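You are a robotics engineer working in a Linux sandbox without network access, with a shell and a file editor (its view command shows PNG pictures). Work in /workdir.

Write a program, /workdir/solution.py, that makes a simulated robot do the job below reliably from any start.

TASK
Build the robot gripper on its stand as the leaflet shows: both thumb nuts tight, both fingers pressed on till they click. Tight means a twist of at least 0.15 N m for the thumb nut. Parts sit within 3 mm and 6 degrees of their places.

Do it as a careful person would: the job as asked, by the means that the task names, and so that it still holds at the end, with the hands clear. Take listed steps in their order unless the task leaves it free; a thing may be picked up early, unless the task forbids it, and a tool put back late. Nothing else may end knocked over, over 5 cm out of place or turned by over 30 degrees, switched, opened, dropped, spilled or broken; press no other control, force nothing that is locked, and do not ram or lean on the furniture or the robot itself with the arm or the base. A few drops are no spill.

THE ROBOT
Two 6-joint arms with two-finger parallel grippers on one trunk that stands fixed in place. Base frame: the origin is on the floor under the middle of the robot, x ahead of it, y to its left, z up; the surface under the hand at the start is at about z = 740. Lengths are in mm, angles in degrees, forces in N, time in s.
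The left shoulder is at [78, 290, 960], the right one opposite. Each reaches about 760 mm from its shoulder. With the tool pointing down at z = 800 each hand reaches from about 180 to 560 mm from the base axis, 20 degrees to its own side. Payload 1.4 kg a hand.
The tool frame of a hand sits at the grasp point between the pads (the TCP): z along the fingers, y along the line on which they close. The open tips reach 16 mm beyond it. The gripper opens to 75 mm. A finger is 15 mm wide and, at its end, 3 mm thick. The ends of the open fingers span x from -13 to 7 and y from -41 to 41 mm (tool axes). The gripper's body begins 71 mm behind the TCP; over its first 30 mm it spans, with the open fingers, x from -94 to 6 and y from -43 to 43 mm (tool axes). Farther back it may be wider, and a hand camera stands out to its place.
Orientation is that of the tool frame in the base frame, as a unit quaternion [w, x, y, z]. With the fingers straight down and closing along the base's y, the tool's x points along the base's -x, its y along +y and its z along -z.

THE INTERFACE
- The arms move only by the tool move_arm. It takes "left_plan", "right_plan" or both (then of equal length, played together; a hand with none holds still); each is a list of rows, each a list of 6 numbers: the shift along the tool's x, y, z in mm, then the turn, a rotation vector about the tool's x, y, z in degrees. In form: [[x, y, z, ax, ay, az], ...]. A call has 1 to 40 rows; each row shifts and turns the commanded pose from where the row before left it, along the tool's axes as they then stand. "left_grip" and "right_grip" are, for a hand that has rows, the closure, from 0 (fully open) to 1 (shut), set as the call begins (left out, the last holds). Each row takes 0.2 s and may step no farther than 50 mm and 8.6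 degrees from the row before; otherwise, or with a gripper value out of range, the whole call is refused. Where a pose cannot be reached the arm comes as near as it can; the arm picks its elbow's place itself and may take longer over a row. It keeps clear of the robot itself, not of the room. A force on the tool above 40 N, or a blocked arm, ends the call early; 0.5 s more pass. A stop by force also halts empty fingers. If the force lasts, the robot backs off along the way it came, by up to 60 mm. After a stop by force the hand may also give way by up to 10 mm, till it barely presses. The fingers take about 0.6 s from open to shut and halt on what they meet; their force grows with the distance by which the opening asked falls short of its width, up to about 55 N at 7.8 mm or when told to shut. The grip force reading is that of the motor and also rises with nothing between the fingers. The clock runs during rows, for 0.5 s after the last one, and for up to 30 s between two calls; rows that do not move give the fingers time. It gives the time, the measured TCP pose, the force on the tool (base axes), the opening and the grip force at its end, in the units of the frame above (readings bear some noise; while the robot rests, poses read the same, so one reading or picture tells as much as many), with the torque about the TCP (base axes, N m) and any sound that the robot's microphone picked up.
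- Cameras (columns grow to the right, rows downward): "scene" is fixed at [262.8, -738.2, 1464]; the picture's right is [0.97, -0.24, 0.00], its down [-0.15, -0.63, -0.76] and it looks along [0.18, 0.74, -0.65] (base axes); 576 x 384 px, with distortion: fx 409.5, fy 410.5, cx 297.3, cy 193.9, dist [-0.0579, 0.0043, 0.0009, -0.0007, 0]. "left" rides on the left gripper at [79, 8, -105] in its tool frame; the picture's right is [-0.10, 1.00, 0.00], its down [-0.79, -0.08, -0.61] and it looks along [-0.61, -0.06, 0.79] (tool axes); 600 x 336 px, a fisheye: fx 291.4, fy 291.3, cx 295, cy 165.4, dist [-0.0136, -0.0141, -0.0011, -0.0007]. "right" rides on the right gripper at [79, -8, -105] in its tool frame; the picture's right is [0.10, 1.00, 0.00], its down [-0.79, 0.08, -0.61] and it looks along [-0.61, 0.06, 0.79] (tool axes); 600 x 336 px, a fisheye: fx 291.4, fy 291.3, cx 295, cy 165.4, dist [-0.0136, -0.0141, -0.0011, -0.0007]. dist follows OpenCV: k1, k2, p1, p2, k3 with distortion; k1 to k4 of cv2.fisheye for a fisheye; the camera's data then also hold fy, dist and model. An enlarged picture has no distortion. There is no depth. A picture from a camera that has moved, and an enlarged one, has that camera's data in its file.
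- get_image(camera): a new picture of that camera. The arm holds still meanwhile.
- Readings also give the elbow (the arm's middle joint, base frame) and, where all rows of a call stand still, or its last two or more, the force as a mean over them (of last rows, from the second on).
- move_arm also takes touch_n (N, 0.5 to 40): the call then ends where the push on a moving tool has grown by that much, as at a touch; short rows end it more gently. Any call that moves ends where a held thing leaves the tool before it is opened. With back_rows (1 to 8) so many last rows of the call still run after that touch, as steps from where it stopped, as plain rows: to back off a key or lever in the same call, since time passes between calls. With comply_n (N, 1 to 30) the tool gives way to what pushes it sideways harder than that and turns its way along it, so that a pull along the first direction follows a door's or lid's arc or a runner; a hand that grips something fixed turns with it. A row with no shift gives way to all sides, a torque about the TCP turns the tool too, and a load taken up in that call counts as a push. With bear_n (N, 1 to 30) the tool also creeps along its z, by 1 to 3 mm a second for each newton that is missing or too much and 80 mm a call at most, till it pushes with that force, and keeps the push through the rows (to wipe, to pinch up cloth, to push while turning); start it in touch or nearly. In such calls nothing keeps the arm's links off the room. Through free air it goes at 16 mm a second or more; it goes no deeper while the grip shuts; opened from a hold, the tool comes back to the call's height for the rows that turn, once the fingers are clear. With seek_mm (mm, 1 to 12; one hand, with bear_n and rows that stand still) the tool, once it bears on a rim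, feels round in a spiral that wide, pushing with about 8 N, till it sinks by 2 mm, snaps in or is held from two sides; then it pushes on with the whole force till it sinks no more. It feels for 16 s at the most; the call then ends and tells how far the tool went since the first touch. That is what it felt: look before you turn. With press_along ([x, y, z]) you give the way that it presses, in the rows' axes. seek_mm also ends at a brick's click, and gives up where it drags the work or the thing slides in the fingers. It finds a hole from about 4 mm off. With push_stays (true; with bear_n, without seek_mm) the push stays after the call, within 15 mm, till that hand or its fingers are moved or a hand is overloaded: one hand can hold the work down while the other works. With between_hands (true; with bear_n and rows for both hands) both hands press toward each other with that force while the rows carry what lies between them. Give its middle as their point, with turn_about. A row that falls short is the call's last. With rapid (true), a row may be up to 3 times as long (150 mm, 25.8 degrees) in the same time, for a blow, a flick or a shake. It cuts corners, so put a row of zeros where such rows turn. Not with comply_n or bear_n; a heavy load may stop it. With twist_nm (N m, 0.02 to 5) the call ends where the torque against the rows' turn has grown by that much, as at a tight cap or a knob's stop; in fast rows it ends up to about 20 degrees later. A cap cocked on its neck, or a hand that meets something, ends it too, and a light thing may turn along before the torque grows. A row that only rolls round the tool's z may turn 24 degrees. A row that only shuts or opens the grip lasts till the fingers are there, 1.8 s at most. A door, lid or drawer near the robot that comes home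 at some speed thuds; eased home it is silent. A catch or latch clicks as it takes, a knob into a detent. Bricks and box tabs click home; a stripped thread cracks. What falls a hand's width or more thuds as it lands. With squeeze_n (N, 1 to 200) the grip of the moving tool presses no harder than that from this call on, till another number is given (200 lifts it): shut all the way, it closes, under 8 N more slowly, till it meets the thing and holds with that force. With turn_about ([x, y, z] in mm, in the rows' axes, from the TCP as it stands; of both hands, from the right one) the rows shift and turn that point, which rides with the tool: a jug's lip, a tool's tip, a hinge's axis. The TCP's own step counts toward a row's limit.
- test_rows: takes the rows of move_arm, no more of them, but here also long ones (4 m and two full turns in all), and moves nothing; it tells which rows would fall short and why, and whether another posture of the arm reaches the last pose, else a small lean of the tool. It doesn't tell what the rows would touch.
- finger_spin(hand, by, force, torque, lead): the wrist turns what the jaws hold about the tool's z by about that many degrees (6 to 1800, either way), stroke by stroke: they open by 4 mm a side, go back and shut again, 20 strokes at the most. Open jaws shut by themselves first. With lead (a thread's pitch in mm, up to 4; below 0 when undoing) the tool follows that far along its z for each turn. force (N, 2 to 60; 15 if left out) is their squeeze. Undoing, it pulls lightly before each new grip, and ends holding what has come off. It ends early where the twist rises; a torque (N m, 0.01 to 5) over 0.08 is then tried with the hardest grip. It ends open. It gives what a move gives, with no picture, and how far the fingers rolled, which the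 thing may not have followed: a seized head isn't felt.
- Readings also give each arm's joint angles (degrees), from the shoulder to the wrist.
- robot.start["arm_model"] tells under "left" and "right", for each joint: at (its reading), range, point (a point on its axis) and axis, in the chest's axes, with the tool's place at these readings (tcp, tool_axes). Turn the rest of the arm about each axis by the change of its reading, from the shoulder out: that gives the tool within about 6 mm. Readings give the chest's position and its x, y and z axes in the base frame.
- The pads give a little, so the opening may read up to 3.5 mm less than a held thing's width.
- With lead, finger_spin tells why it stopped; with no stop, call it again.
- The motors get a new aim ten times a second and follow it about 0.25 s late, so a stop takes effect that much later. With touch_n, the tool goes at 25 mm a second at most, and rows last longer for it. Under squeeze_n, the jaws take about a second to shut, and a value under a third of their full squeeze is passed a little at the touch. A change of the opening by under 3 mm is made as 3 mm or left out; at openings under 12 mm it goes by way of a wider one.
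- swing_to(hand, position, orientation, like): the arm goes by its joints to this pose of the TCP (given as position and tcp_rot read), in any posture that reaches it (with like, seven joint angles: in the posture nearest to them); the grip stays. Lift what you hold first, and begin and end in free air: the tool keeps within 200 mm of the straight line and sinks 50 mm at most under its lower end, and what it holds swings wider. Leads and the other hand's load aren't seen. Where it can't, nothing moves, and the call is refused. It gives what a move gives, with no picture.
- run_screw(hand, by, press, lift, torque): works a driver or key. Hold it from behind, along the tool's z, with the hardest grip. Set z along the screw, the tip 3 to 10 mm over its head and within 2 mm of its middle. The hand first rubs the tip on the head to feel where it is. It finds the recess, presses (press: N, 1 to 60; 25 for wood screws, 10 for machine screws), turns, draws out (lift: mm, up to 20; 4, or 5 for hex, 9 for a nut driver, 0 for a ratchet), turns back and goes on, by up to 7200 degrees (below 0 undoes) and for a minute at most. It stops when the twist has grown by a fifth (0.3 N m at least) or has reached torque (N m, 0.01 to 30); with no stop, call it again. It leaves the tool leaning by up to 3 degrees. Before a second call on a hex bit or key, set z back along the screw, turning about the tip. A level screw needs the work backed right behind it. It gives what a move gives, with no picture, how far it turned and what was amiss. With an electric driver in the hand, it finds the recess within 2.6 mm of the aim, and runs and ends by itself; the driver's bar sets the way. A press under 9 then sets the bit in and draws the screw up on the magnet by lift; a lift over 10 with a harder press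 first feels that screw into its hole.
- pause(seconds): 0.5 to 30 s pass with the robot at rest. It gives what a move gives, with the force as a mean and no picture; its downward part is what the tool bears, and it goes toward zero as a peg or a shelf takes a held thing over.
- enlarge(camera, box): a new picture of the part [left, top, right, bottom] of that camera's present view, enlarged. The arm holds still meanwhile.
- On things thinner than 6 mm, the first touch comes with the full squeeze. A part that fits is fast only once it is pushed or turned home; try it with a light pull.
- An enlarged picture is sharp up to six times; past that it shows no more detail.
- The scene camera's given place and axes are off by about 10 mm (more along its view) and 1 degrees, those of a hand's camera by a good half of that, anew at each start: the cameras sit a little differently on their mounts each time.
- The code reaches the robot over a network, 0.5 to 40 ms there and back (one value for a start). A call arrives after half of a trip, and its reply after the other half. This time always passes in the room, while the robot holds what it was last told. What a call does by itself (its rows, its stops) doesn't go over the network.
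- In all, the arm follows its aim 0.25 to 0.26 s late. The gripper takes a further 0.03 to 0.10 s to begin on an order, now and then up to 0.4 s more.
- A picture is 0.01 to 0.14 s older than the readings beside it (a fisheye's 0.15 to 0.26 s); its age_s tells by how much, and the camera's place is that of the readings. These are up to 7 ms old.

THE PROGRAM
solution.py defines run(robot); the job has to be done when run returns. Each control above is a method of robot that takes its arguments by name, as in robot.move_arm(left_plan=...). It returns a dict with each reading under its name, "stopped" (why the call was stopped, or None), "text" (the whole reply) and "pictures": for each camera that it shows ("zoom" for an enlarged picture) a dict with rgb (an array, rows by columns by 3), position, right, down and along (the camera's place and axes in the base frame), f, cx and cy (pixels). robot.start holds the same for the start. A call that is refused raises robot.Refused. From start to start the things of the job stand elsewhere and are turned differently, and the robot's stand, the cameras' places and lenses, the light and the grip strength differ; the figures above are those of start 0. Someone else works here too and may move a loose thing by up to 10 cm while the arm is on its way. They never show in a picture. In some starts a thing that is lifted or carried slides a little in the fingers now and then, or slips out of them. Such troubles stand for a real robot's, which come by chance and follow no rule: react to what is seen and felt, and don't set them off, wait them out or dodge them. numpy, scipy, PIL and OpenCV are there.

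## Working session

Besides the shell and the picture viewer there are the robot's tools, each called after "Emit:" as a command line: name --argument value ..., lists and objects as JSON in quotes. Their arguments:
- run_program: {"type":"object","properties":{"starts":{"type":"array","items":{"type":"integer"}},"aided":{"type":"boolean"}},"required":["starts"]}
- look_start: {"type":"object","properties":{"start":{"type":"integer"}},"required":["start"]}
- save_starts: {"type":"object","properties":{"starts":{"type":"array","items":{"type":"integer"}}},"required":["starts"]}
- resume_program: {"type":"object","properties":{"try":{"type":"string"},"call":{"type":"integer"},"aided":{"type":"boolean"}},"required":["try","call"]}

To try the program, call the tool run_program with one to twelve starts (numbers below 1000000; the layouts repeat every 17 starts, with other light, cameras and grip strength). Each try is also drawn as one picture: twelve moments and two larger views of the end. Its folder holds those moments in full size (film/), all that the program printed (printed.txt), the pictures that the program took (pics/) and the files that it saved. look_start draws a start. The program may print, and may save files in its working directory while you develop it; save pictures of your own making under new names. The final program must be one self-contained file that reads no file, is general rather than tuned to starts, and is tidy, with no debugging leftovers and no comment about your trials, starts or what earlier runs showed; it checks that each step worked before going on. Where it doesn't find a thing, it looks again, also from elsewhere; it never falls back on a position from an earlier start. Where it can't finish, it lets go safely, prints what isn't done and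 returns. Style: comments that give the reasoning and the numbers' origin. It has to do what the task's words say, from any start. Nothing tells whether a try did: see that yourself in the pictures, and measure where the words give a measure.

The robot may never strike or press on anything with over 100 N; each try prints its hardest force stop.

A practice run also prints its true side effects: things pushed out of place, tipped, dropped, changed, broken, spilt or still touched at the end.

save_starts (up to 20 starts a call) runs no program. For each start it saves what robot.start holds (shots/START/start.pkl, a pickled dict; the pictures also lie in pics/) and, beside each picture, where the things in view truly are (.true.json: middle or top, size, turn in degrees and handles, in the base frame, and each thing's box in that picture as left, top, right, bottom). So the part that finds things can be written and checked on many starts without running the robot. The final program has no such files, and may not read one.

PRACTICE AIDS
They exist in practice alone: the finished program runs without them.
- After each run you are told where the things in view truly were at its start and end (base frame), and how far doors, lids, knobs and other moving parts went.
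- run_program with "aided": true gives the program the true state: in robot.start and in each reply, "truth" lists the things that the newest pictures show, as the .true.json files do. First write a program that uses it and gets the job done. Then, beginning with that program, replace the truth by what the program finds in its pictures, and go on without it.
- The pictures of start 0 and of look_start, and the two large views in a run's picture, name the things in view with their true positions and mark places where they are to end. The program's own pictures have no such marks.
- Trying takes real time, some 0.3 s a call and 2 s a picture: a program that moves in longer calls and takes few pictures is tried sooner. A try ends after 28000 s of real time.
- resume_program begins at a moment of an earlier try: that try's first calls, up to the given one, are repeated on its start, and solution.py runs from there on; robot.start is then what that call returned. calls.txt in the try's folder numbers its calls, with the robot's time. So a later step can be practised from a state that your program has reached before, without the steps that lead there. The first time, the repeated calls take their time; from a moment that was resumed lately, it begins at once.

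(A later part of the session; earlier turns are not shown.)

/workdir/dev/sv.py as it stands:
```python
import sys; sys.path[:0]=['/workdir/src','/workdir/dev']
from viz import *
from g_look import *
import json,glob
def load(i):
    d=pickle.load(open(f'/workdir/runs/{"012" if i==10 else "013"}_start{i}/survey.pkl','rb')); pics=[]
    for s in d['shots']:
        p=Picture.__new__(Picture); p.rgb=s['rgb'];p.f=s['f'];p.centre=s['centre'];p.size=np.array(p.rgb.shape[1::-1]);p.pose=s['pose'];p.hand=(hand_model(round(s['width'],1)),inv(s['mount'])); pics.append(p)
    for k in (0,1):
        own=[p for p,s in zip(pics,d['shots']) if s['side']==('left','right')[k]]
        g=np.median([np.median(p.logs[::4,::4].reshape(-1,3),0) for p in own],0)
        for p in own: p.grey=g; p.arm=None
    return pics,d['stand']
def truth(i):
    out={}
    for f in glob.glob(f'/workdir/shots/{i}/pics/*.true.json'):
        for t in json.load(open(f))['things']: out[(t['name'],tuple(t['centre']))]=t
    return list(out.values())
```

View /workdir/tmp/m1.png

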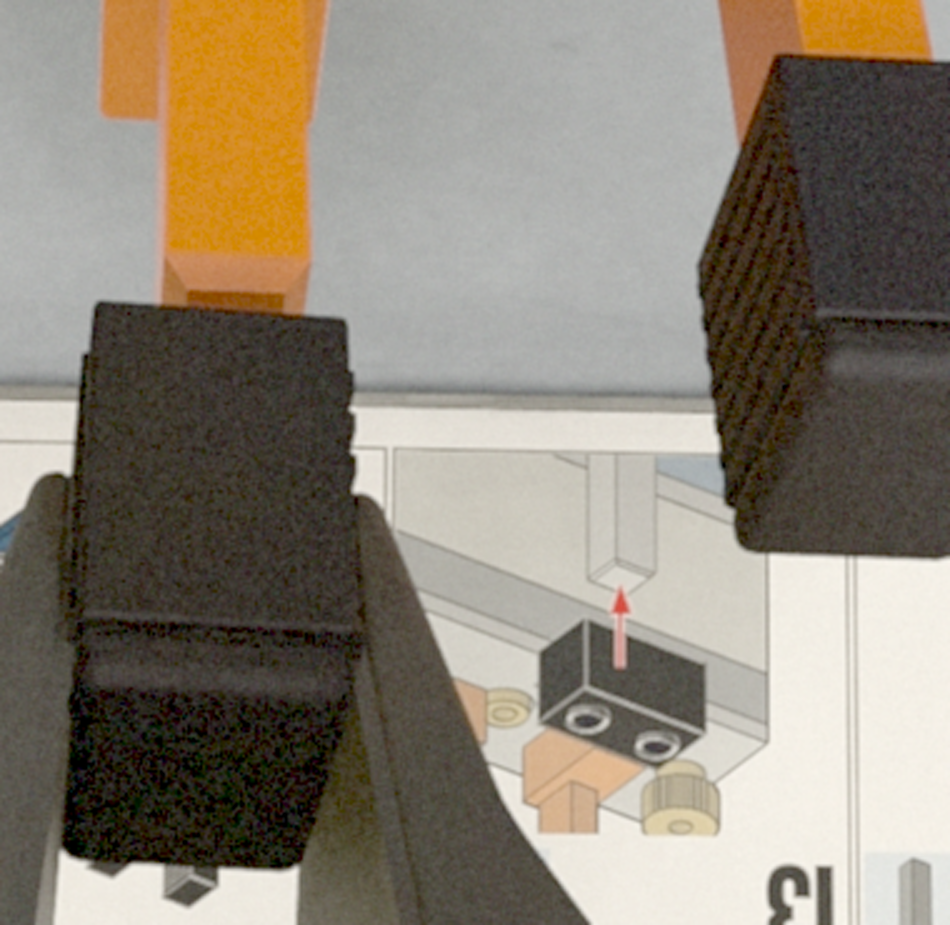

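View /workdir/tmp/m.png

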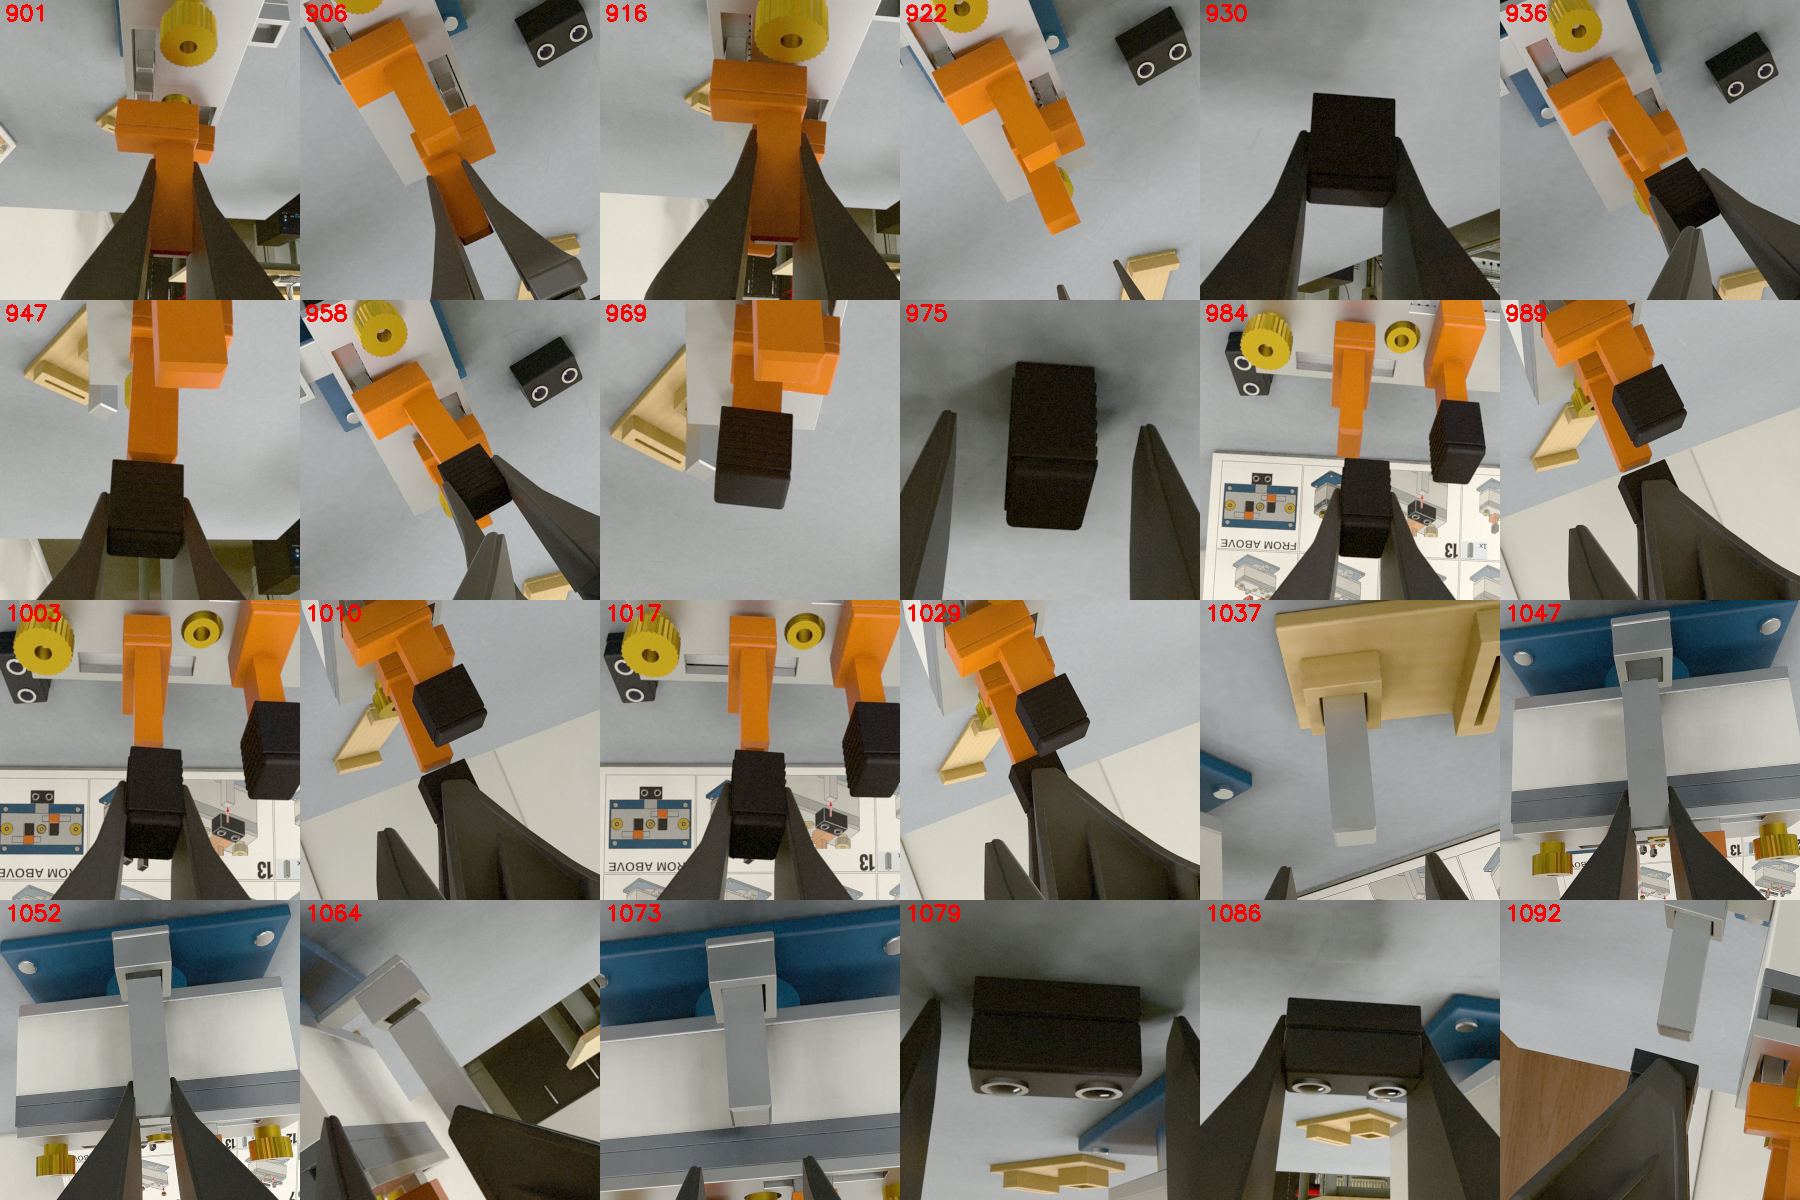

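```bash
cd /workdir && grep -n "class Step" -A75 src/i_grasp.py | head -150; grep -n "^STEPS" -B32 -A8 src/*.py | cut -c1-190 | tail -60
```

```text
279:class Step:
280-    """Put a part at a place in the stand's frame, or in the frame of the part from an earlier step.
281-
282-    rim: the height over the seat at which the part meets its guide; play: how far off it may be there.
283-    clear: the height from which it is lowered straight. flush: it is as wide as what it sits on."""
284-
285-    def __init__(self, kind, place, rim, play, clear=0.0, flush=False, on=None, thread=0.0):
286-        self.kind, self.place, self.rim, self.play, self.flush, self.on = kind, place, rim, play, flush, on
287-        self.clear, self.thread, self.click = max(clear, rim + 10), thread, kind is FINGER
288-        self.socket = np.array([0, -10.15 * self.click, 0])  # where the part is best pushed
289-
290-    def seat(self, room):
291-        return (room.placed[self.on].pose if self.on else room.stand.pose) @ self.place
292-
293-    def nominal(self, room):
294-        """The seat, if all that lies under it were exactly in its place."""
295-        return (self.on.nominal(room) if self.on else room.stand.pose) @ self.place
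296-
297-    def drop(self, hold, width):
298-        """The part is let go 2 mm under this height, to slide home by itself: a cap, and a flush part
299-        in jaws that reach below it. 0 for a part that is pushed home."""
300-        if self.flush:
301-            return max(0.0, 2.0 - apply(hold, hand_corners(width))[:, 2].min())
302-        return 4.0 if self.kind in CAPS else 0.0
303-
304-    def past(self, drop):
305-        """Under this height a part is in its guide. Two cameras may misjudge a big part's height by 1.5 mm."""
306-        return max(drop + 1.5, 2.7, self.rim - (3 if self.kind in CAPS else 4))
307-
308-    def home(self, drop):
309-        """Under this height the hand has done its part. A finger's click is checked by itself."""
310-        return self.past(drop) if drop or self.click else min(self.past(drop), 2.5)
311-
312-
313-HALF = pose(rot_z(180))
314-MOTOR_STEP = Step(MOTOR, shift(0, 0, 37.6), 10, 0.5, clear=25)
315-DECK_STEP = Step(DECK, shift(0, 0, 79.9), 35.4, 1.2, flush=True)
316-RACK_STEPS = [Step(RACK, T @ shift(-16.5, -17.5, 6), 10.6, 0.6, clear=32, on=DECK_STEP) for T in (np.eye(4), HALF)]
317-FINGER_STEPS = [Step(FINGER, shift(-5.5, 9.55, 21.5), 12.5, 1.0, on=step) for step in RACK_STEPS]
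318-PAD_STEPS = [Step(PAD, shift(0, 8.46, 43.6), 22.4, 0.7, on=step) for step in FINGER_STEPS]
319-MAST_STEP = Step(MAST, shift(0, -58, 30.2), 14, 0.7)
320-STEPS = [MOTOR_STEP,
321-         Step(CAPACITOR, shift(32, 0, 37.6), 7.8, 0.5, clear=45),
322-         Step(BOARD, shift(-32, 0, 37.6), 10.7, 0.5, clear=45),
323-         Step(SHELL, shift(0, 0, 33.9), 3.7, 1.3, clear=92),
324-         DECK_STEP,
325-         Step(PINION, shift(0, 0, 48.3), 9.7, 1.0, on=MOTOR_STEP),
326-         *RACK_STEPS,
327-         Step(COVER, shift(0, 0, 96.5), 23.4, 1.0, flush=True),
328-         *[Step(NUT, shift(x, 0, 108.3), 7, 1.0, thread=6.0) for x in STUDS],
329-         *FINGER_STEPS,
330-         *PAD_STEPS,
331-         MAST_STEP,
332-         Step(CAMERA, shift(0, 0, 51), 9, 1.0, on=MAST_STEP)]
src/i_grasp.py-288-        self.socket = np.array([0, -10.15 * self.click, 0])  # where the part is best pushed
src/i_grasp.py-289-
src/i_grasp.py-290-    def seat(self, room):
src/i_grasp.py-291-        return (room.placed[self.on].pose if self.on else room.stand.pose) @ self.place
src/i_grasp.py-292-
src/i_grasp.py-293-    def nominal(self, room):
src/i_grasp.py-294-        """The seat, if all that lies under it were exactly in its place."""
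src/i_grasp.py-295-        return (self.on.nominal(room) if self.on else room.stand.pose) @ self.place
src/i_grasp.py-296-
src/i_grasp.py-297-    def drop(self, hold, width):
src/i_grasp.py-298-        """The part is let go 2 mm under this height, to slide home by itself: a cap, and a flush part
src/i_grasp.py-299-        in jaws that reach below it. 0 for a part that is pushed home."""
src/i_grasp.py-300-        if self.flush:
src/i_grasp.py-301-            return max(0.0, 2.0 - apply(hold, hand_corners(width))[:, 2].min())
src/i_grasp.py-302-        return 4.0 if self.kind in CAPS else 0.0
src/i_grasp.py-303-
src/i_grasp.py-304-    def past(self, drop):
src/i_grasp.py-305-        """Under this height a part is in its guide. Two cameras may misjudge a big part's height by 1.5 mm."""
src/i_grasp.py-306-        return max(drop + 1.5, 2.7, self.rim - (3 if self.kind in CAPS else 4))
src/i_grasp.py-307-
src/i_grasp.py-308-    def home(self, drop):
src/i_grasp.py-309-        """Under this height the hand has done its part. A finger's click is checked by itself."""
src/i_grasp.py-310-        return self.past(drop) if drop or self.click else min(self.past(drop), 2.5)
src/i_grasp.py-311-
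src/i_grasp.py-312-
src/i_grasp.py-313-HALF = pose(rot_z(180))
src/i_grasp.py-314-MOTOR_STEP = Step(MOTOR, shift(0, 0, 37.6), 10, 0.5, clear=25)
src/i_grasp.py-315-DECK_STEP = Step(DECK, shift(0, 0, 79.9), 35.4, 1.2, flush=True)
src/i_grasp.py-316-RACK_STEPS = [Step(RACK, T @ shift(-16.5, -17.5, 6), 10.6, 0.6, clear=32, on=DECK_STEP) for T in (np.eye(4), HALF)]
src/i_grasp.py-317-FINGER_STEPS = [Step(FINGER, shift(-5.5, 9.55, 21.5), 12.5, 1.0, on=step) for step in RACK_STEPS]
src/i_grasp.py-318-PAD_STEPS = [Step(PAD, shift(0, 8.46, 43.6), 22.4, 0.7, on=step) for step in FINGER_STEPS]
src/i_grasp.py-319-MAST_STEP = Step(MAST, shift(0, -58, 30.2), 14, 0.7)
src/i_grasp.py:320:STEPS = [MOTOR_STEP,
src/i_grasp.py-321-         Step(CAPACITOR, shift(32, 0, 37.6), 7.8, 0.5, clear=45),
src/i_grasp.py-322-         Step(BOARD, shift(-32, 0, 37.6), 10.7, 0.5, clear=45),
src/i_grasp.py-323-         Step(SHELL, shift(0, 0, 33.9), 3.7, 1.3, clear=92),
src/i_grasp.py-324-         DECK_STEP,
src/i_grasp.py-325-         Step(PINION, shift(0, 0, 48.3), 9.7, 1.0, on=MOTOR_STEP),
src/i_grasp.py-326-         *RACK_STEPS,
src/i_grasp.py-327-         Step(COVER, shift(0, 0, 96.5), 23.4, 1.0, flush=True),
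src/i_grasp.py-328-         *[Step(NUT, shift(x, 0, 108.3), 7, 1.0, thread=6.0) for x in STUDS],
```

```bash
cd /workdir && cat src/k_tilt.py; ls start0 start0/pics; ls dev
```

```text
from k_screw import *


# ----------------------------------------------------------------------------------------------
# Righting the fingers. A finger with its pad overhangs its rack, and tips inward by the 4 degrees
# that the rack's play allows, which is 5 mm at the pad. It stands upright only once the rack lies
# against the channel's inner wall, where friction holds it.
# ----------------------------------------------------------------------------------------------

PAD_MISS = 2.0  # mm: the task allows 3, and two cameras measure to about 0.5
PAD_OPENING = 52.0  # clears a pad that is 6 mm off its place by 8 mm
RACK_TEETH = np.array([0, 0, -57.0])  # their height in a pad's frame


class Righter(Screwer):
    def map_upright(self, step):
        """Put a pad, its finger and its rack on the map as upright, wherever they are along the channel."""
        slid = shift(*self.slide(step.on, self.placed[step.on]))
        for lower in (step.on.on, step.on, step):
            self.placed[lower].pose = slid @ lower.nominal(self)

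    def pad_miss(self, cameras, step):
        """Look how far a pad's middle is off its place, with its finger: along the channel, and inward."""
        self.map_upright(step)
        self.observe(cameras, self.placed[step], step, 0.7, 25)
        miss = apply(inv(step.nominal(self)) @ step.seat(self), PAD.model.middle)[:2]
        LOG('FINAL', PAD_STEPS.index(step), miss, delta_of(inv(step.on.on.nominal(self)) @ self.placed[step.on.on].pose), self.offset(self.placed[step], step)[1])  # dev
        return miss

    def flank_pad(self, step):
        """Bring a hand's open jaws to both sides of a pad, across the channel. Gives the cameras, that
        hand's first, and the tool's pose in the pad's frame."""
        self.map_upright(step)
        pad, across = self.placed[step], Holds([hold for hold in holds_of(PAD).found if abs(hold[0][1, 1]) > 0.9])
        _, h, site = self.easiest_grip(pad, pad.pose, across)
        if not site:
            raise Stuck("no hand gets at the finger pad")
        arm, tool = site.arm, site.choice(h)[1]
        hold, backed = inv(pad.pose) @ tool, tool @ shift(0, 0, -STANDOFF)
        cameras = [arm] + self.post_watcher(arm, [tool, backed], pad, shift(0, 0, -15) @ pad.pose)
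        arm.forget_fix()
        self.travel(arm, arm.chain.joints(backed), PAD_OPENING, rest=0)
        arm.find_aim()
        self.pad_miss(cameras, step)
        arm.glide(tool, 16, rest=2)
        return cameras, hold

    def bring_tips(self, arm, goal):
        """Bring the jaws' tips to within half a millimetre of a point, sideways."""
        for _ in range(3):
            tips = apply(arm.tool(), PINCH)
            if norm((goal - tips) / [0.5, 0.5, 2]) < 1:
                break
            arm.nudge(tips, np.r_[goal - tips, 0, 0, 0], np.array([0.4, 0.4, 1.5, 2, 2, 2]))

    def wedge(self, arm, step, hold, along):
        """Slide the pad in the jaws to a place along the channel, and push its rack to the wall. Gives how
        far inward of upright that leaves the pad."""
        place = step.nominal(self)
        miss = lambda: apply(inv(place) @ arm.tool() @ inv(hold), PAD.model.middle)[:2] - [along, 0]
        for force in (1.5, 2.0, 3.0):  # N: the rack's friction is about 0.3, and that of the arm's joints hides 1
            if abs(miss()[0]) > 1:
                self.bring_tips(arm, apply(arm.tool(), PINCH) - miss()[0] * place[:3, 0])
            arm.push(apply(place, RACK_TEETH), force * place[:3, 1], 2)
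            LOG(' pushed', force, miss(), arm.width)  # dev
            if abs(miss()[0]) < 1.2 and miss()[1] > 0.3:
                break
        self.placed[step.on].pose = shift(*(miss()[0] + along) * place[:3, 0]) @ step.on.nominal(self)
        return miss()[1]

    def right_finger(self, step):
        """Grip a pad with its finger tipped a little outward, and wedge its rack. The play between the parts
        lets the pad come in by some 4 mm meanwhile, less if the hand leans outward. It should end just inward
        of upright, since from outward the finger would fall back with a swing. Gives the pad's miss."""
        cameras, hold = self.flank_pad(step)
        arm, outward = cameras[0], 1.5
        miss = self.pad_miss(cameras, step)
        for _ in range(5):
            if norm(miss) <= PAD_MISS or arm.lost_aim:
                break
            tool = step.nominal(self) @ about(PAD.model.middle, np.array([miss[0], -2.4, 0, outward, 0, 0])) @ hold
            arm.glide(tool, 4)
            self.bring_tips(arm, apply(tool, PINCH))
            arm.wait(4, opening=0, squeeze_n=SQUEEZE)
            if arm.width < 18:
                arm.wait(8, PAD_OPENING)
                raise Halt("the jaws missed the finger pad")
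            # The finger trails its pad by half a millimetre.
            inward = self.wedge(arm, step, hold, -0.5 * np.sign(miss[0]) * (abs(miss[0]) > 1.1))
            outward = np.clip(outward + inward - 1.4, -1, 7)
            arm.relax(2)
            arm.wait(8, PAD_OPENING)
            arm.find_aim()
            miss = self.pad_miss(cameras, step)
        self.retreat(arm)
        return miss
start0:
pics

start0/pics:
000_left.json
000_left.png
000_right.json
000_right.png
000_scene.json
000_scene.png
__pycache__
absoff.py
askew.py
build.py
calan.py
calan2.py
calan3.py
calan4.py
calan5.py
calan6.py
calan7.py
camfit.py
cfg.json
chk.py
ck.py
creep.py
cu.py
da.py
dettest.py
devrun.py
ed.py
env.py
exp1.py
exps.py
far.py
head.txt
hulltest.py
kv.py
lg.sh
lib0.py
lib1.py
lint.py
locstat.py
mont.py
nud.py
nud2.py
paddepth.py
padfit.py
padfit2.py
padtries.py
plantest.py
pm.py
pt.sh
pz.py
rackfit.py
rect.py
righttest.py
rivtest.py
rivtest2.py
rs.sh
seats.py
seats2.py
seen.py
shuts.py
slidetest.py
stub.py
sv.py
synth.py
t119.py
t126.py
t136.py
tilt.py
tints.py
tries.py
viz.py
why.py
why2.py
wrap.py
wt.py
wutest.py
wutest2.py
wutest3.py
wutest4.py
wuview.py
```

```bash
cd /workdir && sed -n 95,278p src/i_grasp.py; grep -n "turns\|period" src/*.py | grep -v "^src/c_chain\|^src/e_arm" | cut -c1-210
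```

```text
            # A nearly stretched arm makes poor small moves.
            cost += (np.maximum(arm.chain.crank + 32 - q[0][:, 2], 0) / 7) ** 2
            cost += (np.maximum(view - 60, 0) / 8) ** 2 * (thing.kind in CAPS)
        self.table = np.full(usable.shape, np.inf)
        # Under 4 degrees to a joint's limit there is hardly room for corrections, so that is a last resort.
        self.table[usable] = np.where(margin > 2, cost + 15 * (margin < 4), np.inf)
        # The wider a part is, the likelier friction keeps it askew in the jaws. At over 33 degrees they may flick it away.
        skew = self.skewed[:, None]
        self.table += (skew / 8) ** 1.5 * np.maximum(holds.widths / 18, 1) + 12 * (skew > 33) + rise + extra
        self.costs = self.table.min(0)

    def check(self, h):
        """Settle the cost of a hold, and the best of the part's equal turns for it."""
        room, width, best = self.room, self.holds.widths[h], (np.inf, None, None)
        least = 0.3 if self.holds.taken[h] else 2.0
        for s in np.argsort(self.table[:, h]):
            if self.table[s, h] >= best[0]:
                break
            T = self.tools[s, h]
            if self.step:
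                heights = np.arange(self.step.drop(self.holds.tools[h], width), self.step.clear + 8, 15)
                way = [shift(0, 0, up) @ T for up in heights]
            else:
                way = [T, T @ shift(0, 0, -0.4 * STANDOFF), T @ shift(0, 0, -STANDOFF), shift(0, 0, 15) @ T]
            shut = min([room.hand_gap(W, width, [self.thing], floor=False) for W in way[:None if self.step else 1]], default=0.0)
            for spare, dearer in ((12, 0), (7, 0.7)) if self.step else ((22, 0), (11, 1.0)):
                opening, gap = min(width + spare + self.skewed[s] / 2, OPEN), shut
                if self.skewed[s]:
                    gap = min(gap, own_depth(self.thing.model, inv(self.parts[s]) @ T, opening))
                for W in way:
                    if gap >= least:
                        gap = min(gap, room.hand_gap(W, opening, [self.thing], floor=False))
                cost = self.table[s, h] + dearer + (max(7 - gap, 0) / 3) ** 2
                if gap >= least and cost < best[0] and room.link_gap(self.arm, self.arm.chain.joints(T)) > 8:
                    best = min(best, (cost + self.blind(s, T), s, opening), key=lambda b: b[0])
        self.costs[h], self.checked[h] = best[0], best[1:]

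    def blind(self, s, T):
        """The cost of what other things hide of the part from the hand's camera."""
        skin, up = self.thing.model.skin(), shift(0, 0, self.step.rim + 3 if self.step else 0)
        marks = apply(up @ self.parts[s], skin[::len(skin) // 24])
        eyes = [(up @ T @ shift(0, 0, -back) @ self.arm.mount())[:3, 3] for back in ((0,) if self.step else (0, STANDOFF))]
        return 12 * np.mean([self.room.hidden(eye, marks, [self.thing]).mean() ** 2 for eye in eyes])

    def choice(self, h):
        """The part's pose, the tool's pose and the opening for a checked hold."""
        s, opening = self.checked[h]
        return self.parts[s], self.tools[s, h], opening


class Planner(Finder):
    def __init__(self, robot):
        super().__init__(robot)
        self.placed = {}  # the part that each finished step has put in
        self.shunned = []  # grips that have failed in this step: (arm, tool's pose in the part, whether at the seat)
        self.fresh_grip = False  # whether the grip that a hand has now is yet to fail

    def free_spots(self, thing):
        """The roomiest place in each of five strips of the table, from right to left."""
        spots = []
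        for middle in (-280, -130, 0, 130, 280):
            grid = np.array([(x, middle + y, self.table + 8) for x in range(240, 481, 20) for y in range(-60, 61, 20)])
            room = np.min([bulk_of(t.model).depth(apply(inv(t.pose), grid)) - (50 if t is self.stand else 0)
                           for t in self.standing([thing])]
                          + [wall.depth(grid) - 40 for wall in self.walls] + [self.inland(grid) + 20], 0)
            score = np.minimum(room, thing.model.radius + 60) - 0.1 * norm(grid[:, :2] - [340, middle])
            if room[score.argmax()] > 0.3 * thing.model.radius + 15:
                spots.append(grid[score.argmax()] - [0, 0, 8])
        return spots

    def stopovers(self, thing):
        """Poses in which a part could be set down, with what each costs beyond a plain regrasp."""
        kind, found = thing.kind, []
        for spot in self.free_spots(thing):
            for k, rest in enumerate(kind.rests):
                upright = abs(rest[2, 2]) > 0.99
                for angle in range(0, (kind.period or 1) if upright else 360, 30):
                    W = pose(rot_z(angle)) @ rest
                    W = shift(*spot) @ shift(*-apply(W, kind.model.middle)[:2]) @ W
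                    on_table = self.inland(apply(W, kind.model.corners)).min() > 0
                    if on_table and self.part_gap(kind.model, W, [thing], floor=False) > 15:
                        cost = (k > (kind is FINGER)) + 2.0 * (kind is BOARD) + max(300 - spot[0], 0) / 40
                        found.append((W, cost))
        return found

    def plan(self, thing, step=None):
        """The next leg of the cheapest way to bring a part to its seat, or with no step to a free spot:
        (hold, site), where it is to be taken or, if it is in hand, left. Holds like the shunned ones cost more."""
        holds, holder = holds_of(thing.kind), self.holder(thing)
        if holder:
            holds = Holds(holds.found + [(inv(holder.held[1]), holder.span, 0.0)], taken=True)
        own = np.array([np.where(holds.taken, np.inf, holds.costs)] * 2)

        def site(arm, W, at=None, **more):
            failed = [(thing.kind.turns @ T)[:, None, :3, :3] for one, T, seated in self.shunned
                      if one is arm and seated == bool(at)]
            alike = sum(np.linalg.norm(holds.tools[:, :3, :3] - R, axis=(2, 3)).min(0) < 0.4 for R in failed)
            extra = (REGRASP + 2 if at else 2.5) * alike * ~(holds.taken & self.fresh_grip)
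            return Site(self, arm, thing, holds, W, extra, at, **more)

        starts = None if holder else [site(arm, thing.pose) for arm in self.arms]
        cost, sites = np.inf, [[], []]
        if step:
            sites = [[site(arm, step.seat(self), step)] for arm in self.arms]
            cost, path = self.cheapest(holder, starts, sites, np.zeros(1), own)
        if cost > REGRASP + 4:
            stops = self.stopovers(thing)
            sites = [known + [Site(self, arm, thing, holds, *s) for s in stops] for arm, known in zip(self.arms, sites)]
            final = np.r_[0, np.full(len(stops), np.inf)] if step else np.zeros(len(stops))
            cost, path = self.cheapest(holder, starts, sites, final, own)
            if cost > 2 * REGRASP + 12 and not holder and (thing.kind.period or lean(thing.pose) > 20):
                starts = [site(arm, thing.pose, skews=SKEWS) for arm in self.arms]
                cost, path = self.cheapest(holder, starts, sites, final, own)
        if cost == np.inf:
            raise Stuck("no grip brings the %s to its place" % thing.kind.name)
        LOG('plan', thing, cost, [(s.arm.side[0], 'seat' if s.step else s.choice(h)[0][:2, 3].round(), int(holds.widths[h]), round(180 - lean(s.choice(h)[1])), s.costs[h]) + (('skew', s.skewed[s.checked[h][0]]) if s.skewed[s.checked[h][0]] else ()) for h, s in path])  # dev
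        S.path = path  # dev
        return path[0]

    def cheapest(self, holder, starts, sites, final, own):
        """Shortest path over sites and holds. sites lists the same poses for each arm, and final is 0
        for those where the path may end. The sites on the best path are checked until it stands."""
        between = np.array([[site.costs for site in row] for row in sites]).reshape(2, len(final), own.shape[1])
        for _ in range(3000 if len(final) else 0):
            # With n regrasps left: the cost to come for a part left at each site, and for one in hand.
            onward, ahead = [final], [(between + final[:, None]).min(1)]
            for _ in range(3 if final.max() > 0 else 0):
                onward.append(np.minimum(final, (between + (own + ahead[-1])[:, None]).min((0, 2)) + REGRASP))
                ahead.append((between + onward[-1][:, None]).min(1))
            if holder:
                total = np.full(own.shape, np.inf)
                total[self.arms.index(holder), -1] = ahead[-1][self.arms.index(holder), -1]
            else:
                total = np.array([site.costs for site in starts]) + own + ahead[-1]
            if total.min() == np.inf:
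                break
            a, h = np.unravel_index(total.argmin(), total.shape)
            path = [] if holder else [(a, None, h)]
            for n in reversed(range(len(onward))):
                m = (between[a, :, h] + onward[n]).argmin()
                path.append((a, m, h))
                if final[m] == 0:
                    break
                a, h = np.unravel_index((between[:, m] + own + ahead[n - 1]).argmin(), own.shape)
                path.append((a, m, h))
            legs = [(h, starts[a] if m is None else sites[a][m]) for a, m, h in path]
            if all(h in site.checked for h, site in legs):
                return total.min(), legs
            for (a, m, h), (_, site) in zip(path, legs):
                if h not in site.checked:
                    site.check(h)
                    if m is not None:
                        between[a, m, h] = site.costs[h]
        return np.inf, None

    def easiest_grip(self, thing, W, holds):
        """The best of some holds on a part at W: (cost, hold, site)."""
        best = np.inf, None, None
        for arm in self.arms:
            site = Site(self, arm, thing, holds, W)
            for h in np.argsort(site.costs + holds.costs):
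                if site.costs[h] + holds.costs[h] >= best[0]:
                    break
                site.check(h)
                best = min(best, (site.costs[h] + holds.costs[h], h, site), key=lambda b: b[0])
        return best

    def walled_in(self):
        """Loose parts by the stand that the growing gripper would shut off before their turn."""
        found, things, placed = [], self.things, self.placed
        self.things, self.placed = [t for t in things if t.built or not t.kind], dict(placed)
        for step in (s for s in STEPS if s not in placed):
            near = [t for t in things if t.kind is step.kind and not t.built and norm(t.middle() - self.stand.middle()) < 220]
            found += [t for t in near if t not in found and self.easiest_grip(t, t.pose, holds_of(t.kind))[0] > 6]
            self.placed[step] = Thing(step.kind, step.seat(self))
            self.things.append(self.placed[step])
        self.things, self.placed = things, placed
        return found


# ----------------------------------------------------------------------------------------------
# The leaflet's steps.
# ----------------------------------------------------------------------------------------------

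src/a_geom.py:84:def wrap(degrees, period=360.0):
src/a_geom.py:85:    return (degrees + period / 2) % period - period / 2
src/d_shapes.py:40:    period: it looks and fits the same after this turn about its z axis (0: it is round).
src/d_shapes.py:46:    def __init__(self, name, count, key, model, period, grips, rests, pattern=None):
src/d_shapes.py:47:        self.name, self.count, self.key, self.model, self.period, self.grips = name, count, key, model, period, grips
src/d_shapes.py:50:        self.pattern = pattern or period or 360.0  # the turn after which its picture repeats
src/d_shapes.py:51:        self.turns = np.array([pose(rot_z(a)) for a in np.arange(0, 360, period or 15.0)])
src/f_space.py:83:    (shoulder, elbow, hinge, wrist), turns = arm.chain.links(q)
src/f_space.py:85:    middles += [wrist + s * turns[1][..., 0] for s in (0, 55, -55)]
src/f_space.py:86:    middles += [wrist + turns[3] @ (arm.chain.hand + ball[:3]) for ball in HAND_BALLS]
src/h_find.py:168:            period = 360.0 if abs(rest[2, 2]) < 0.99 else kind.pattern if kind.period or kind.pattern < 360 else 1.0
src/h_find.py:169:            for angle in np.linspace(0, period, int(np.radians(period) * radius / (2.6 * coarse)) + 1, endpoint=False):
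src/h_find.py:273:        """Look at a place on the table with the arm that has the easier way there, or on odd turns
src/i_grasp.py:73:        self.parts, self.checked = np.tile(W @ thing.kind.turns, (len(skews), 1, 1)), {}
src/i_grasp.py:74:        skews = np.repeat(skews, len(thing.kind.turns), 0)
src/i_grasp.py:107:        """Settle the cost of a hold, and the best of the part's equal turns for it."""
src/i_grasp.py:171:                for angle in range(0, (kind.period or 1) if upright else 360, 30):
src/i_grasp.py:189:            failed = [(thing.kind.turns @ T)[:, None, :3, :3] for one, T, seated in self.shunned
src/i_grasp.py:205:            if cost > 2 * REGRASP + 12 and not holder and (thing.kind.period or lean(thing.pose) > 20):
src/j_work.py:52:            if rest[2, :3] @ flipped[2] > 0.97 and (angle + half > 0 if kind.period == 360 else angle and kind in self.fallen):
src/j_work.py:109:        round_one = not thing.kind.period and abs(known[2, 2]) > 0.9
src/j_work.py:114:        """Of the turns that leave a part as it is, the one that brings B nearest to A."""
src/j_work.py:117:        return pose(rot_z(angle - wrap(angle, kind.period) if kind.period else angle))
src/j_work.py:398:                             + [np.degrees(0.4 * step.play / length) if thing.kind.period else 2])
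src/j_work.py:570:                # Whichever of its equal turns it has, the next part goes on as the leaflet shows.
src/j_work.py:571:                thing.pose = shift(*miss[:2], 0) @ (step.seat(self) if thing.kind.period else seat) @ pose(rot_z(miss[5]))
```

```bash
cd /workdir && for r in runs/054_start*; do echo $r; grep -E 'FINAL' $r/log.txt | cut -c1-60; done; cat dev/plantest.py | head -60; cat dev/ck.py; ls runs/054_start170
```

```text
runs/054_start170
1100 1434.2 FINAL 0 [-0.31  4.61] [ 0.19 -1.24  0.44 -4.38 -
1105 1440.8 FINAL 0 [-0.15  4.27] [ 0.31 -1.02  0.34 -3.97 -
1108 1443.5 FINAL 0 [-0.28  4.56] [ 0.39 -0.96  0.42 -4.14 -
1119 1456.9 FINAL 0 [-0.11  1.22] [ 0.58 -0.6   0.24 -1.38 -
1125 1465.2 FINAL 1 [-9.69  2.3 ] [-9.93 -0.33  0.23 -1.9   
1131 1480.2 FINAL 1 [-9.99  1.8 ] [-9.84  0.09  0.22 -1.19 -
1134 1482.9 FINAL 1 [-10.12   2.12] [-9.9  -0.16  0.28 -1.6 
1148 1499.4 FINAL 1 [-8.56  0.29] [-8.98 -1.17 -0.02 -1.01  
1167 1522.7 FINAL 1 [-8.02 -0.38] [-9.26 -3.56  2.86 -2.34  
1189 1550.3 FINAL 1 [-4.43  1.73] [-4.14 -1.21  0.1  -2.18 -
1211 1580.2 FINAL 1 [-4.56 -1.42] [-4.16 -0.35 -0.14  0.77 -
1233 1609.8 FINAL 1 [-4.7   1.26] [-3.98  6.37  2.5   3.78 -
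1239 1618.8 FINAL 0 [0.33 0.99] [ 0.09  0.05 -0.54 -0.7   0.
1244 1624.8 FINAL 1 [ 1.27 -2.26] [ 0.   -0.    7.38  1.7   
1249 1631.7 FINAL 1 [-4.42 -0.77] [-3.99  0.24  3.78  0.77 -
1252 1634.7 FINAL 1 [-4.26 -0.78] [-4.45 -0.73  0.19  0.12 -
1273 1661.0 FINAL 1 [-4.    3.79] [-4.87  0.61  1.   -2.26  
1295 1692.2 FINAL 1 [-4.81  3.75] [-3.81 -0.27  0.8  -2.96 -
1317 1723.8 FINAL 1 [-4.24  6.19] [-4.6   0.98  2.15 -3.78 -
1339 1756.4 FINAL 1 [-3.85  4.5 ] [-5.    1.78  1.3  -1.91  
1361 1788.8 FINAL 1 [-4.09  6.35] [-4.56  0.64  0.63 -4.15 -
1368 1802.6 FINAL 0 [0.3  2.37] [ 0.4  -0.12 -0.06 -1.89  0.
1374 1817.8 FINAL 0 [-0.09  2.59] [ 0.46 -0.38  0.21 -2.28 -
1377 1820.4 FINAL 0 [-0.25  2.61] [ 0.57 -0.38  0.31 -2.3  -
1388 1833.6 FINAL 0 [-0.19  0.28] [ 0.57  0.16  0.07 -0.18 -
1394 1841.1 FINAL 1 [-3.13  8.57] [-3.39  5.04 -2.27 -2.58  
1400 1857.8 FINAL 1 [-2.64  2.29] [-4.94 -1.48 -3.16 -2.61  
1403 1861.1 FINAL 1 [-0.93 -0.76] [-2.47 -0.08  5.05  0.5   
1409 1869.0 FINAL 0 [ 0.16 -0.19] [ 0.62  0.26 -0.16  0.28 -
1414 1874.6 FINAL 1 [ 1.47 -3.13] [-0.62  0.7   9.11  2.82  
1419 1881.9 FINAL 1 [-4.16 -0.34] [-4.19  0.62  3.89  0.71  
1422 1885.1 FINAL 1 [-3.97 -1.81] [-5.27  0.32  2.96  1.68  
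1443 1910.5 FINAL 1 [-4.62  0.71] [-4.44 -1.09 -1.23 -1.29 -
1465 1942.5 FINAL 1 [-4.34  3.98] [-4.14  0.77 -0.38 -2.33 -
1485 1969.7 FINAL 1 [-4.63  0.91] [-4.56 -1.17 -0.75 -1.51 -
1507 2001.4 FINAL 1 [-4.92  2.94] [-3.92 -0.05 -0.83 -2.16 -
1529 2032.9 FINAL 1 [-5.66 -1.35] [-4.74  2.25  1.93  2.76 -
runs/054_start171
 987 1303.7 FINAL 0 [-0.08  0.36] [ 0.38 -0.96 -0.07 -1.03 -
 992 1309.2 FINAL 1 [0.96 5.54] [ 1.26  0.27  0.1  -4.03  0.
 998 1320.3 FINAL 1 [1.36 5.93] [ 1.47 -0.17  0.46 -4.63  0.
1001 1323.0 FINAL 1 [1.35 5.8 ] [ 1.54  0.08  0.44 -4.33  0.
1012 1335.8 FINAL 1 [0.91 1.12] [ 1.13  0.79  0.12 -0.32  0.
1018 1342.9 FINAL 0 [-0.38  0.69] [ 0.22 -1.03  0.29 -1.32 -
1023 1351.0 FINAL 1 [0.78 1.34] [ 1.23  0.75  0.28 -0.53 -0.
runs/054_start173
1053 1475.3 FINAL 0 [0.96 3.35] [-0.2  -0.43 -0.04 -2.85  1.
1058 1482.0 FINAL 0 [0.41 3.56] [-0.11 -0.47  0.02 -3.04  0.
1061 1484.7 FINAL 0 [-0.26  3.6 ] [ 0.33 -0.4   0.11 -3.04 -
1075 1500.7 FINAL 0 [1.16 0.31] [ 0.99  0.24 -0.24 -0.1   0.
1081 1510.1 FINAL 1 [-0.82  5.08] [-0.16 -0.44  0.46 -4.18 -
1086 1517.2 FINAL 1 [-0.28  5.11] [-0.47 -0.44  0.32 -4.16  
1089 1519.9 FINAL 1 [-0.07  5.38] [-0.61 -0.43  0.56 -4.35  
1107 1540.6 FINAL 1 [-1.06  1.34] [-0.96  0.36  0.1  -0.77  
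1113 1548.4 FINAL 0 [0.73 0.23] [ 1.03  0.42 -0.04  0.12 -0.
1118 1553.2 FINAL 1 [-1.45  1.21] [-0.92  0.38  0.28 -0.69 -
runs/054_start174
1071 1518.0 FINAL 0 [-1.23  4.88] [-0.95 -0.96  0.39 -4.4   
1076 1525.0 FINAL 0 [-1.02  4.62] [-0.69 -0.77  0.46 -4.06 -
1079 1527.7 FINAL 0 [-1.07  4.75] [-0.82 -0.55  0.35 -4.    
1094 1546.2 FINAL 0 [0.01 1.2 ] [ 0.14 -0.06  0.12 -0.97  0.
1101 1560.7 FINAL 1 [0.2  2.67] [ 0.68 -0.51  0.45 -2.45 -0.
1107 1574.2 FINAL 1 [0.23 2.54] [ 0.91 -0.4   0.33 -2.27 -0.
1110 1576.9 FINAL 1 [0.25 2.67] [ 0.81 -0.62  0.32 -2.53 -0.
1118 1586.5 FINAL 1 [ 0.03 -0.07] [ 0.43 -0.32  0.11 -0.23 -
1124 1596.5 FINAL 0 [-0.09  0.89] [ 0.14  0.24  0.2  -0.52 -
1129 1601.6 FINAL 1 [0.24 0.08] [ 0.44 -0.21  0.28 -0.27  0.
runs/054_start177
1171 1533.5 FINAL 0 [0.94 0.45] [ 1.09 -0.58  0.08 -0.75 -0.
1176 1540.8 FINAL 1 [2.67 5.2 ] [ 2.4  -0.49  0.32 -4.18  0.
1182 1558.4 FINAL 1 [1.43 4.69] [ 2.23 -0.53 -0.03 -3.82 -0.
1185 1561.4 FINAL 1 [2.75 6.12] [ 3.28 -1.36  1.21 -5.6  -0.
1196 1574.4 FINAL 1 [-0.93  4.56] [ 0.21  0.07  0.35 -3.33 -
1207 1587.5 FINAL 1 [0.23 1.11] [-0.62  0.29  0.12 -0.59  0.
1213 1598.9 FINAL 0 [0.97 0.63] [ 1.   -0.52  0.03 -0.84 -0.
1218 1605.6 FINAL 1 [-0.25  0.77] [-0.82  0.13 -0.18 -0.46  
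runs/054_start178
 923 1241.5 FINAL 0 [0.8  4.33] [ 1.21 -1.26  0.5  -4.2  -0.
 928 1247.8 FINAL 0 [1.4  4.02] [ 1.4  -1.34  0.56 -4.03  0.
 931 1250.4 FINAL 0 [1.29 4.14] [ 1.39 -1.24  0.46 -4.04  0.
 944 1265.3 FINAL 0 [1.01 4.21] [ 1.14 -1.18  0.45 -4.07  0.
 955 1278.1 FINAL 0 [1.06 0.36] [ 1.07 -0.58  0.18 -0.77  0.
 962 1290.4 FINAL 1 [3.57 3.93] [ 3.14 -0.44  0.31 -3.16  0.
 967 1299.0 FINAL 1 [3.76 3.54] [ 3.6  -0.47  0.3  -2.89 -0.
 970 1301.7 FINAL 1 [3.64 3.63] [ 3.52 -0.59  0.27 -3.03 -0.
 983 1316.8 FINAL 1 [0.8  1.05] [ 0.75  0.28  0.22 -0.48 -0.
 989 1325.2 FINAL 0 [0.87 0.22] [ 1.05 -0.06  0.23 -0.27  0.
 994 1330.4 FINAL 1 [0.71 1.07] [ 0.63  0.24  0.35 -0.53 -0.
runs/054_start179
 958 1343.0 FINAL 0 [2.62 4.06] [ 3.22 -1.35  0.39 -4.08 -0.
 963 1350.3 FINAL 0 [2.75 4.03] [ 3.19 -1.52  0.7  -4.17 -0.
 966 1353.1 FINAL 0 [2.75 4.17] [ 3.31 -1.56  0.68 -4.31 -0.
 980 1370.0 FINAL 0 [ 0.66 -0.08] [ 0.66 -0.3   0.3  -0.23  
 986 1377.5 FINAL 1 [-0.22  1.02] [ 0.03  0.38  0.29 -0.54  
 991 1383.2 FINAL 0 [ 0.37 -0.07] [ 0.54 -0.14  0.22 -0.13  
runs/054_start180
1010 1417.4 FINAL 0 [0.24 4.61] [ 1.3  -0.61  0.44 -4.   -0.
1015 1426.8 FINAL 0 [0.77 4.36] [ 1.6  -0.69  0.44 -3.88 -0.
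1018 1429.4 FINAL 0 [0.73 4.53] [ 1.6  -0.65  0.35 -3.98 -0.
1029 1441.8 FINAL 0 [1.03 0.66] [ 1.55  0.23  0.12 -0.41 -0.
1035 1449.7 FINAL 1 [-2.93  0.42] [-3.22 -0.4   0.05 -0.57  
1041 1461.8 FINAL 1 [-2.96  0.23] [-3.04 -0.21  0.15 -0.27 -
1044 1464.4 FINAL 1 [-3.06  0.31] [-3.06 -0.33 -0.07 -0.42 -
1060 1482.9 FINAL 1 [0.29 0.42] [ 0.55  0.36  0.01 -0.04 -0.
1066 1492.8 FINAL 0 [1.03 0.15] [ 1.46  0.04  0.33 -0.12 -0.
1071 1497.9 FINAL 1 [0.17 0.18] [ 0.56  0.17  0.06  0.   -0.
runs/054_start181
runs/054_start183
1064 1429.3 FINAL 0 [-0.36 -0.31] [-0.47 -0.89  0.13 -0.4  -
1069 1436.6 FINAL 1 [-0.45  3.57] [-0.69 -0.56  0.19 -3.02  
1075 1448.5 FINAL 1 [-0.66  3.28] [-0.63 -0.22  0.28 -2.56 -
1078 1451.2 FINAL 1 [-0.74  3.36] [-0.52 -0.02  0.26 -2.46 -
1091 1466.4 FINAL 1 [-0.11  0.96] [ 0.14  0.41  0.13 -0.39 -
1097 1476.2 FINAL 0 [-0.21 -0.19] [-0.47 -1.    0.03 -0.56  
1102 1481.9 FINAL 1 [0.21 0.85] [ 0.11  0.22 -0.24 -0.46  0.
runs/054_start185
1034 1386.8 FINAL 0 [-0.33  1.04] [ 0.34 -0.03 -0.02 -0.8  -
1039 1392.3 FINAL 1 [-1.53  1.55] [-2.12 -0.49  0.3  -1.48  
1044 1398.5 FINAL 1 [-1.94  1.57] [-2.03 -0.66  0.27 -1.63 -
1047 1401.0 FINAL 1 [-2.18  1.54] [-1.86 -0.7   0.25 -1.62 -
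1059 1414.8 FINAL 1 [-0.54  0.92] [-0.1  -0.47  0.21 -1.01 -
1065 1423.5 FINAL 0 [-0.24  0.91] [ 0.11  0.23  0.27 -0.51 -
1070 1428.3 FINAL 1 [-0.15  1.01] [-0.35 -0.17  0.15 -0.88  
runs/054_start186
 931 1246.7 FINAL 0 [-0.06  4.41] [ 0.13 -1.17  0.43 -4.15 -
 936 1254.0 FINAL 0 [-0.08  4.62] [-0.09 -1.07  0.54 -4.27  
 939 1256.7 FINAL 0 [-0.34  4.69] [-0.09 -1.26  0.67 -4.46 -
 954 1273.8 FINAL 0 [0.63 0.32] [ 0.57 -0.22  0.19 -0.45  0.
 961 1288.1 FINAL 1 [0.89 0.65] [ 0.43 -0.3   0.08 -0.65  0.
 966 1294.8 FINAL 0 [0.49 0.19] [ 0.77 -0.41 -0.04 -0.46 -0.
from sv import *
from i_grasp import *
import ck,time,devlog,io
def load_c(d):
    n,c=ck.load(d+'/ck_found.pkl'); c.__class__=Planner; c.placed={}; c.shunned=[]; c.fresh_grip=False; c.front=0.
    for a in c.arms: a.snapped=False
    for t in c.things[1:]:
        rests=[shift(0,0,18)] if t.kind is COVER else [shift(0,0,5.7)] if t.kind in (BOARD,MAST) else t.kind.rests if t.kind else [np.eye(4)]
        r=max(rests,key=lambda r:r[2,:3]@t.pose[2,:3]); W=pose(rot_z(heading(t.pose@inv(r))))@r
        t.pose=shift(*(t.middle()-apply(W,t.model.middle))[:2],c.table)@W
    c.front=min(c.inland(apply(t.pose, t.model.corners)).min() for t in c.things)
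    return c
if __name__=='__main__':
  for d in sys.argv[1:]:
    c=load_c(d); t0=time.time(); w=c.walled_in(); print(d,c.stand.pose[:2,3].round(),'walled',w,round(time.time()-t0,1))
    for step in [None]*len(w)+STEPS:
        t0=time.time(); t=c.loose(step.kind)[0] if step else w.pop(); devlog.S.f=io.StringIO()
        try: c.plan(t,step); h,b=devlog.S.path[-1]; l=devlog.S.f.getvalue()[17:-1]
        except Halt as e: print('  FAIL',t); l=''
        if l and (float(l.split('/')[1].split()[1])>11 or not step): print('  ',l,round(time.time()-t0,1),flush=True)
        if step: t.pose=step.seat(c); t.built=True; c.placed[step]=t
        elif l: t.pose=b.choice(h)[0]
"""pickling that keeps the identity of module-level kinds and models"""
import pickle, sys
def table():
    import d_shapes as D
    t={}
    for n,v in vars(D).items():
        if isinstance(v,D.Kind) and n.isupper(): t[n]=v; t.setdefault(n+'.model',v.model)
        elif isinstance(v,D.Model) and n.isupper(): t[n]=v
    G=sys.modules.get('i_grasp')
    for k,st in enumerate(G.STEPS if G else ()): t['step%d'%k]=st
    return t
def dump(obj,fn,robot=None):
    import d_shapes as D
    ids={id(v):k for k,v in reversed(list(table().items()))}
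    class P(pickle.Pickler):
        def persistent_id(self,o):
            if robot is not None and o is robot: return 'robot'
            return ids.get(id(o))
    with open(fn,'wb') as f: P(f).dump(obj)
def load(fn,robot=None):
    t=table(); t['robot']=robot
    class U(pickle.Unpickler):
        def persistent_load(self,k): return t[k]
    with open(fn,'rb') as f: return U(f).load()
calls.txt
ck_0.pkl
ck_1.pkl
ck_10.pkl
ck_11.pkl
ck_12.pkl
ck_13.pkl
ck_14.pkl
ck_15.pkl
ck_16.pkl
ck_17.pkl
ck_2.pkl
ck_3.pkl
ck_4.pkl
ck_5.pkl
ck_6.pkl
ck_7.pkl
ck_8.pkl
ck_9.pkl
ck_found.pkl
data.pkl
film
film.png
k
log.txt
pics
printed.txt
solution.py
```

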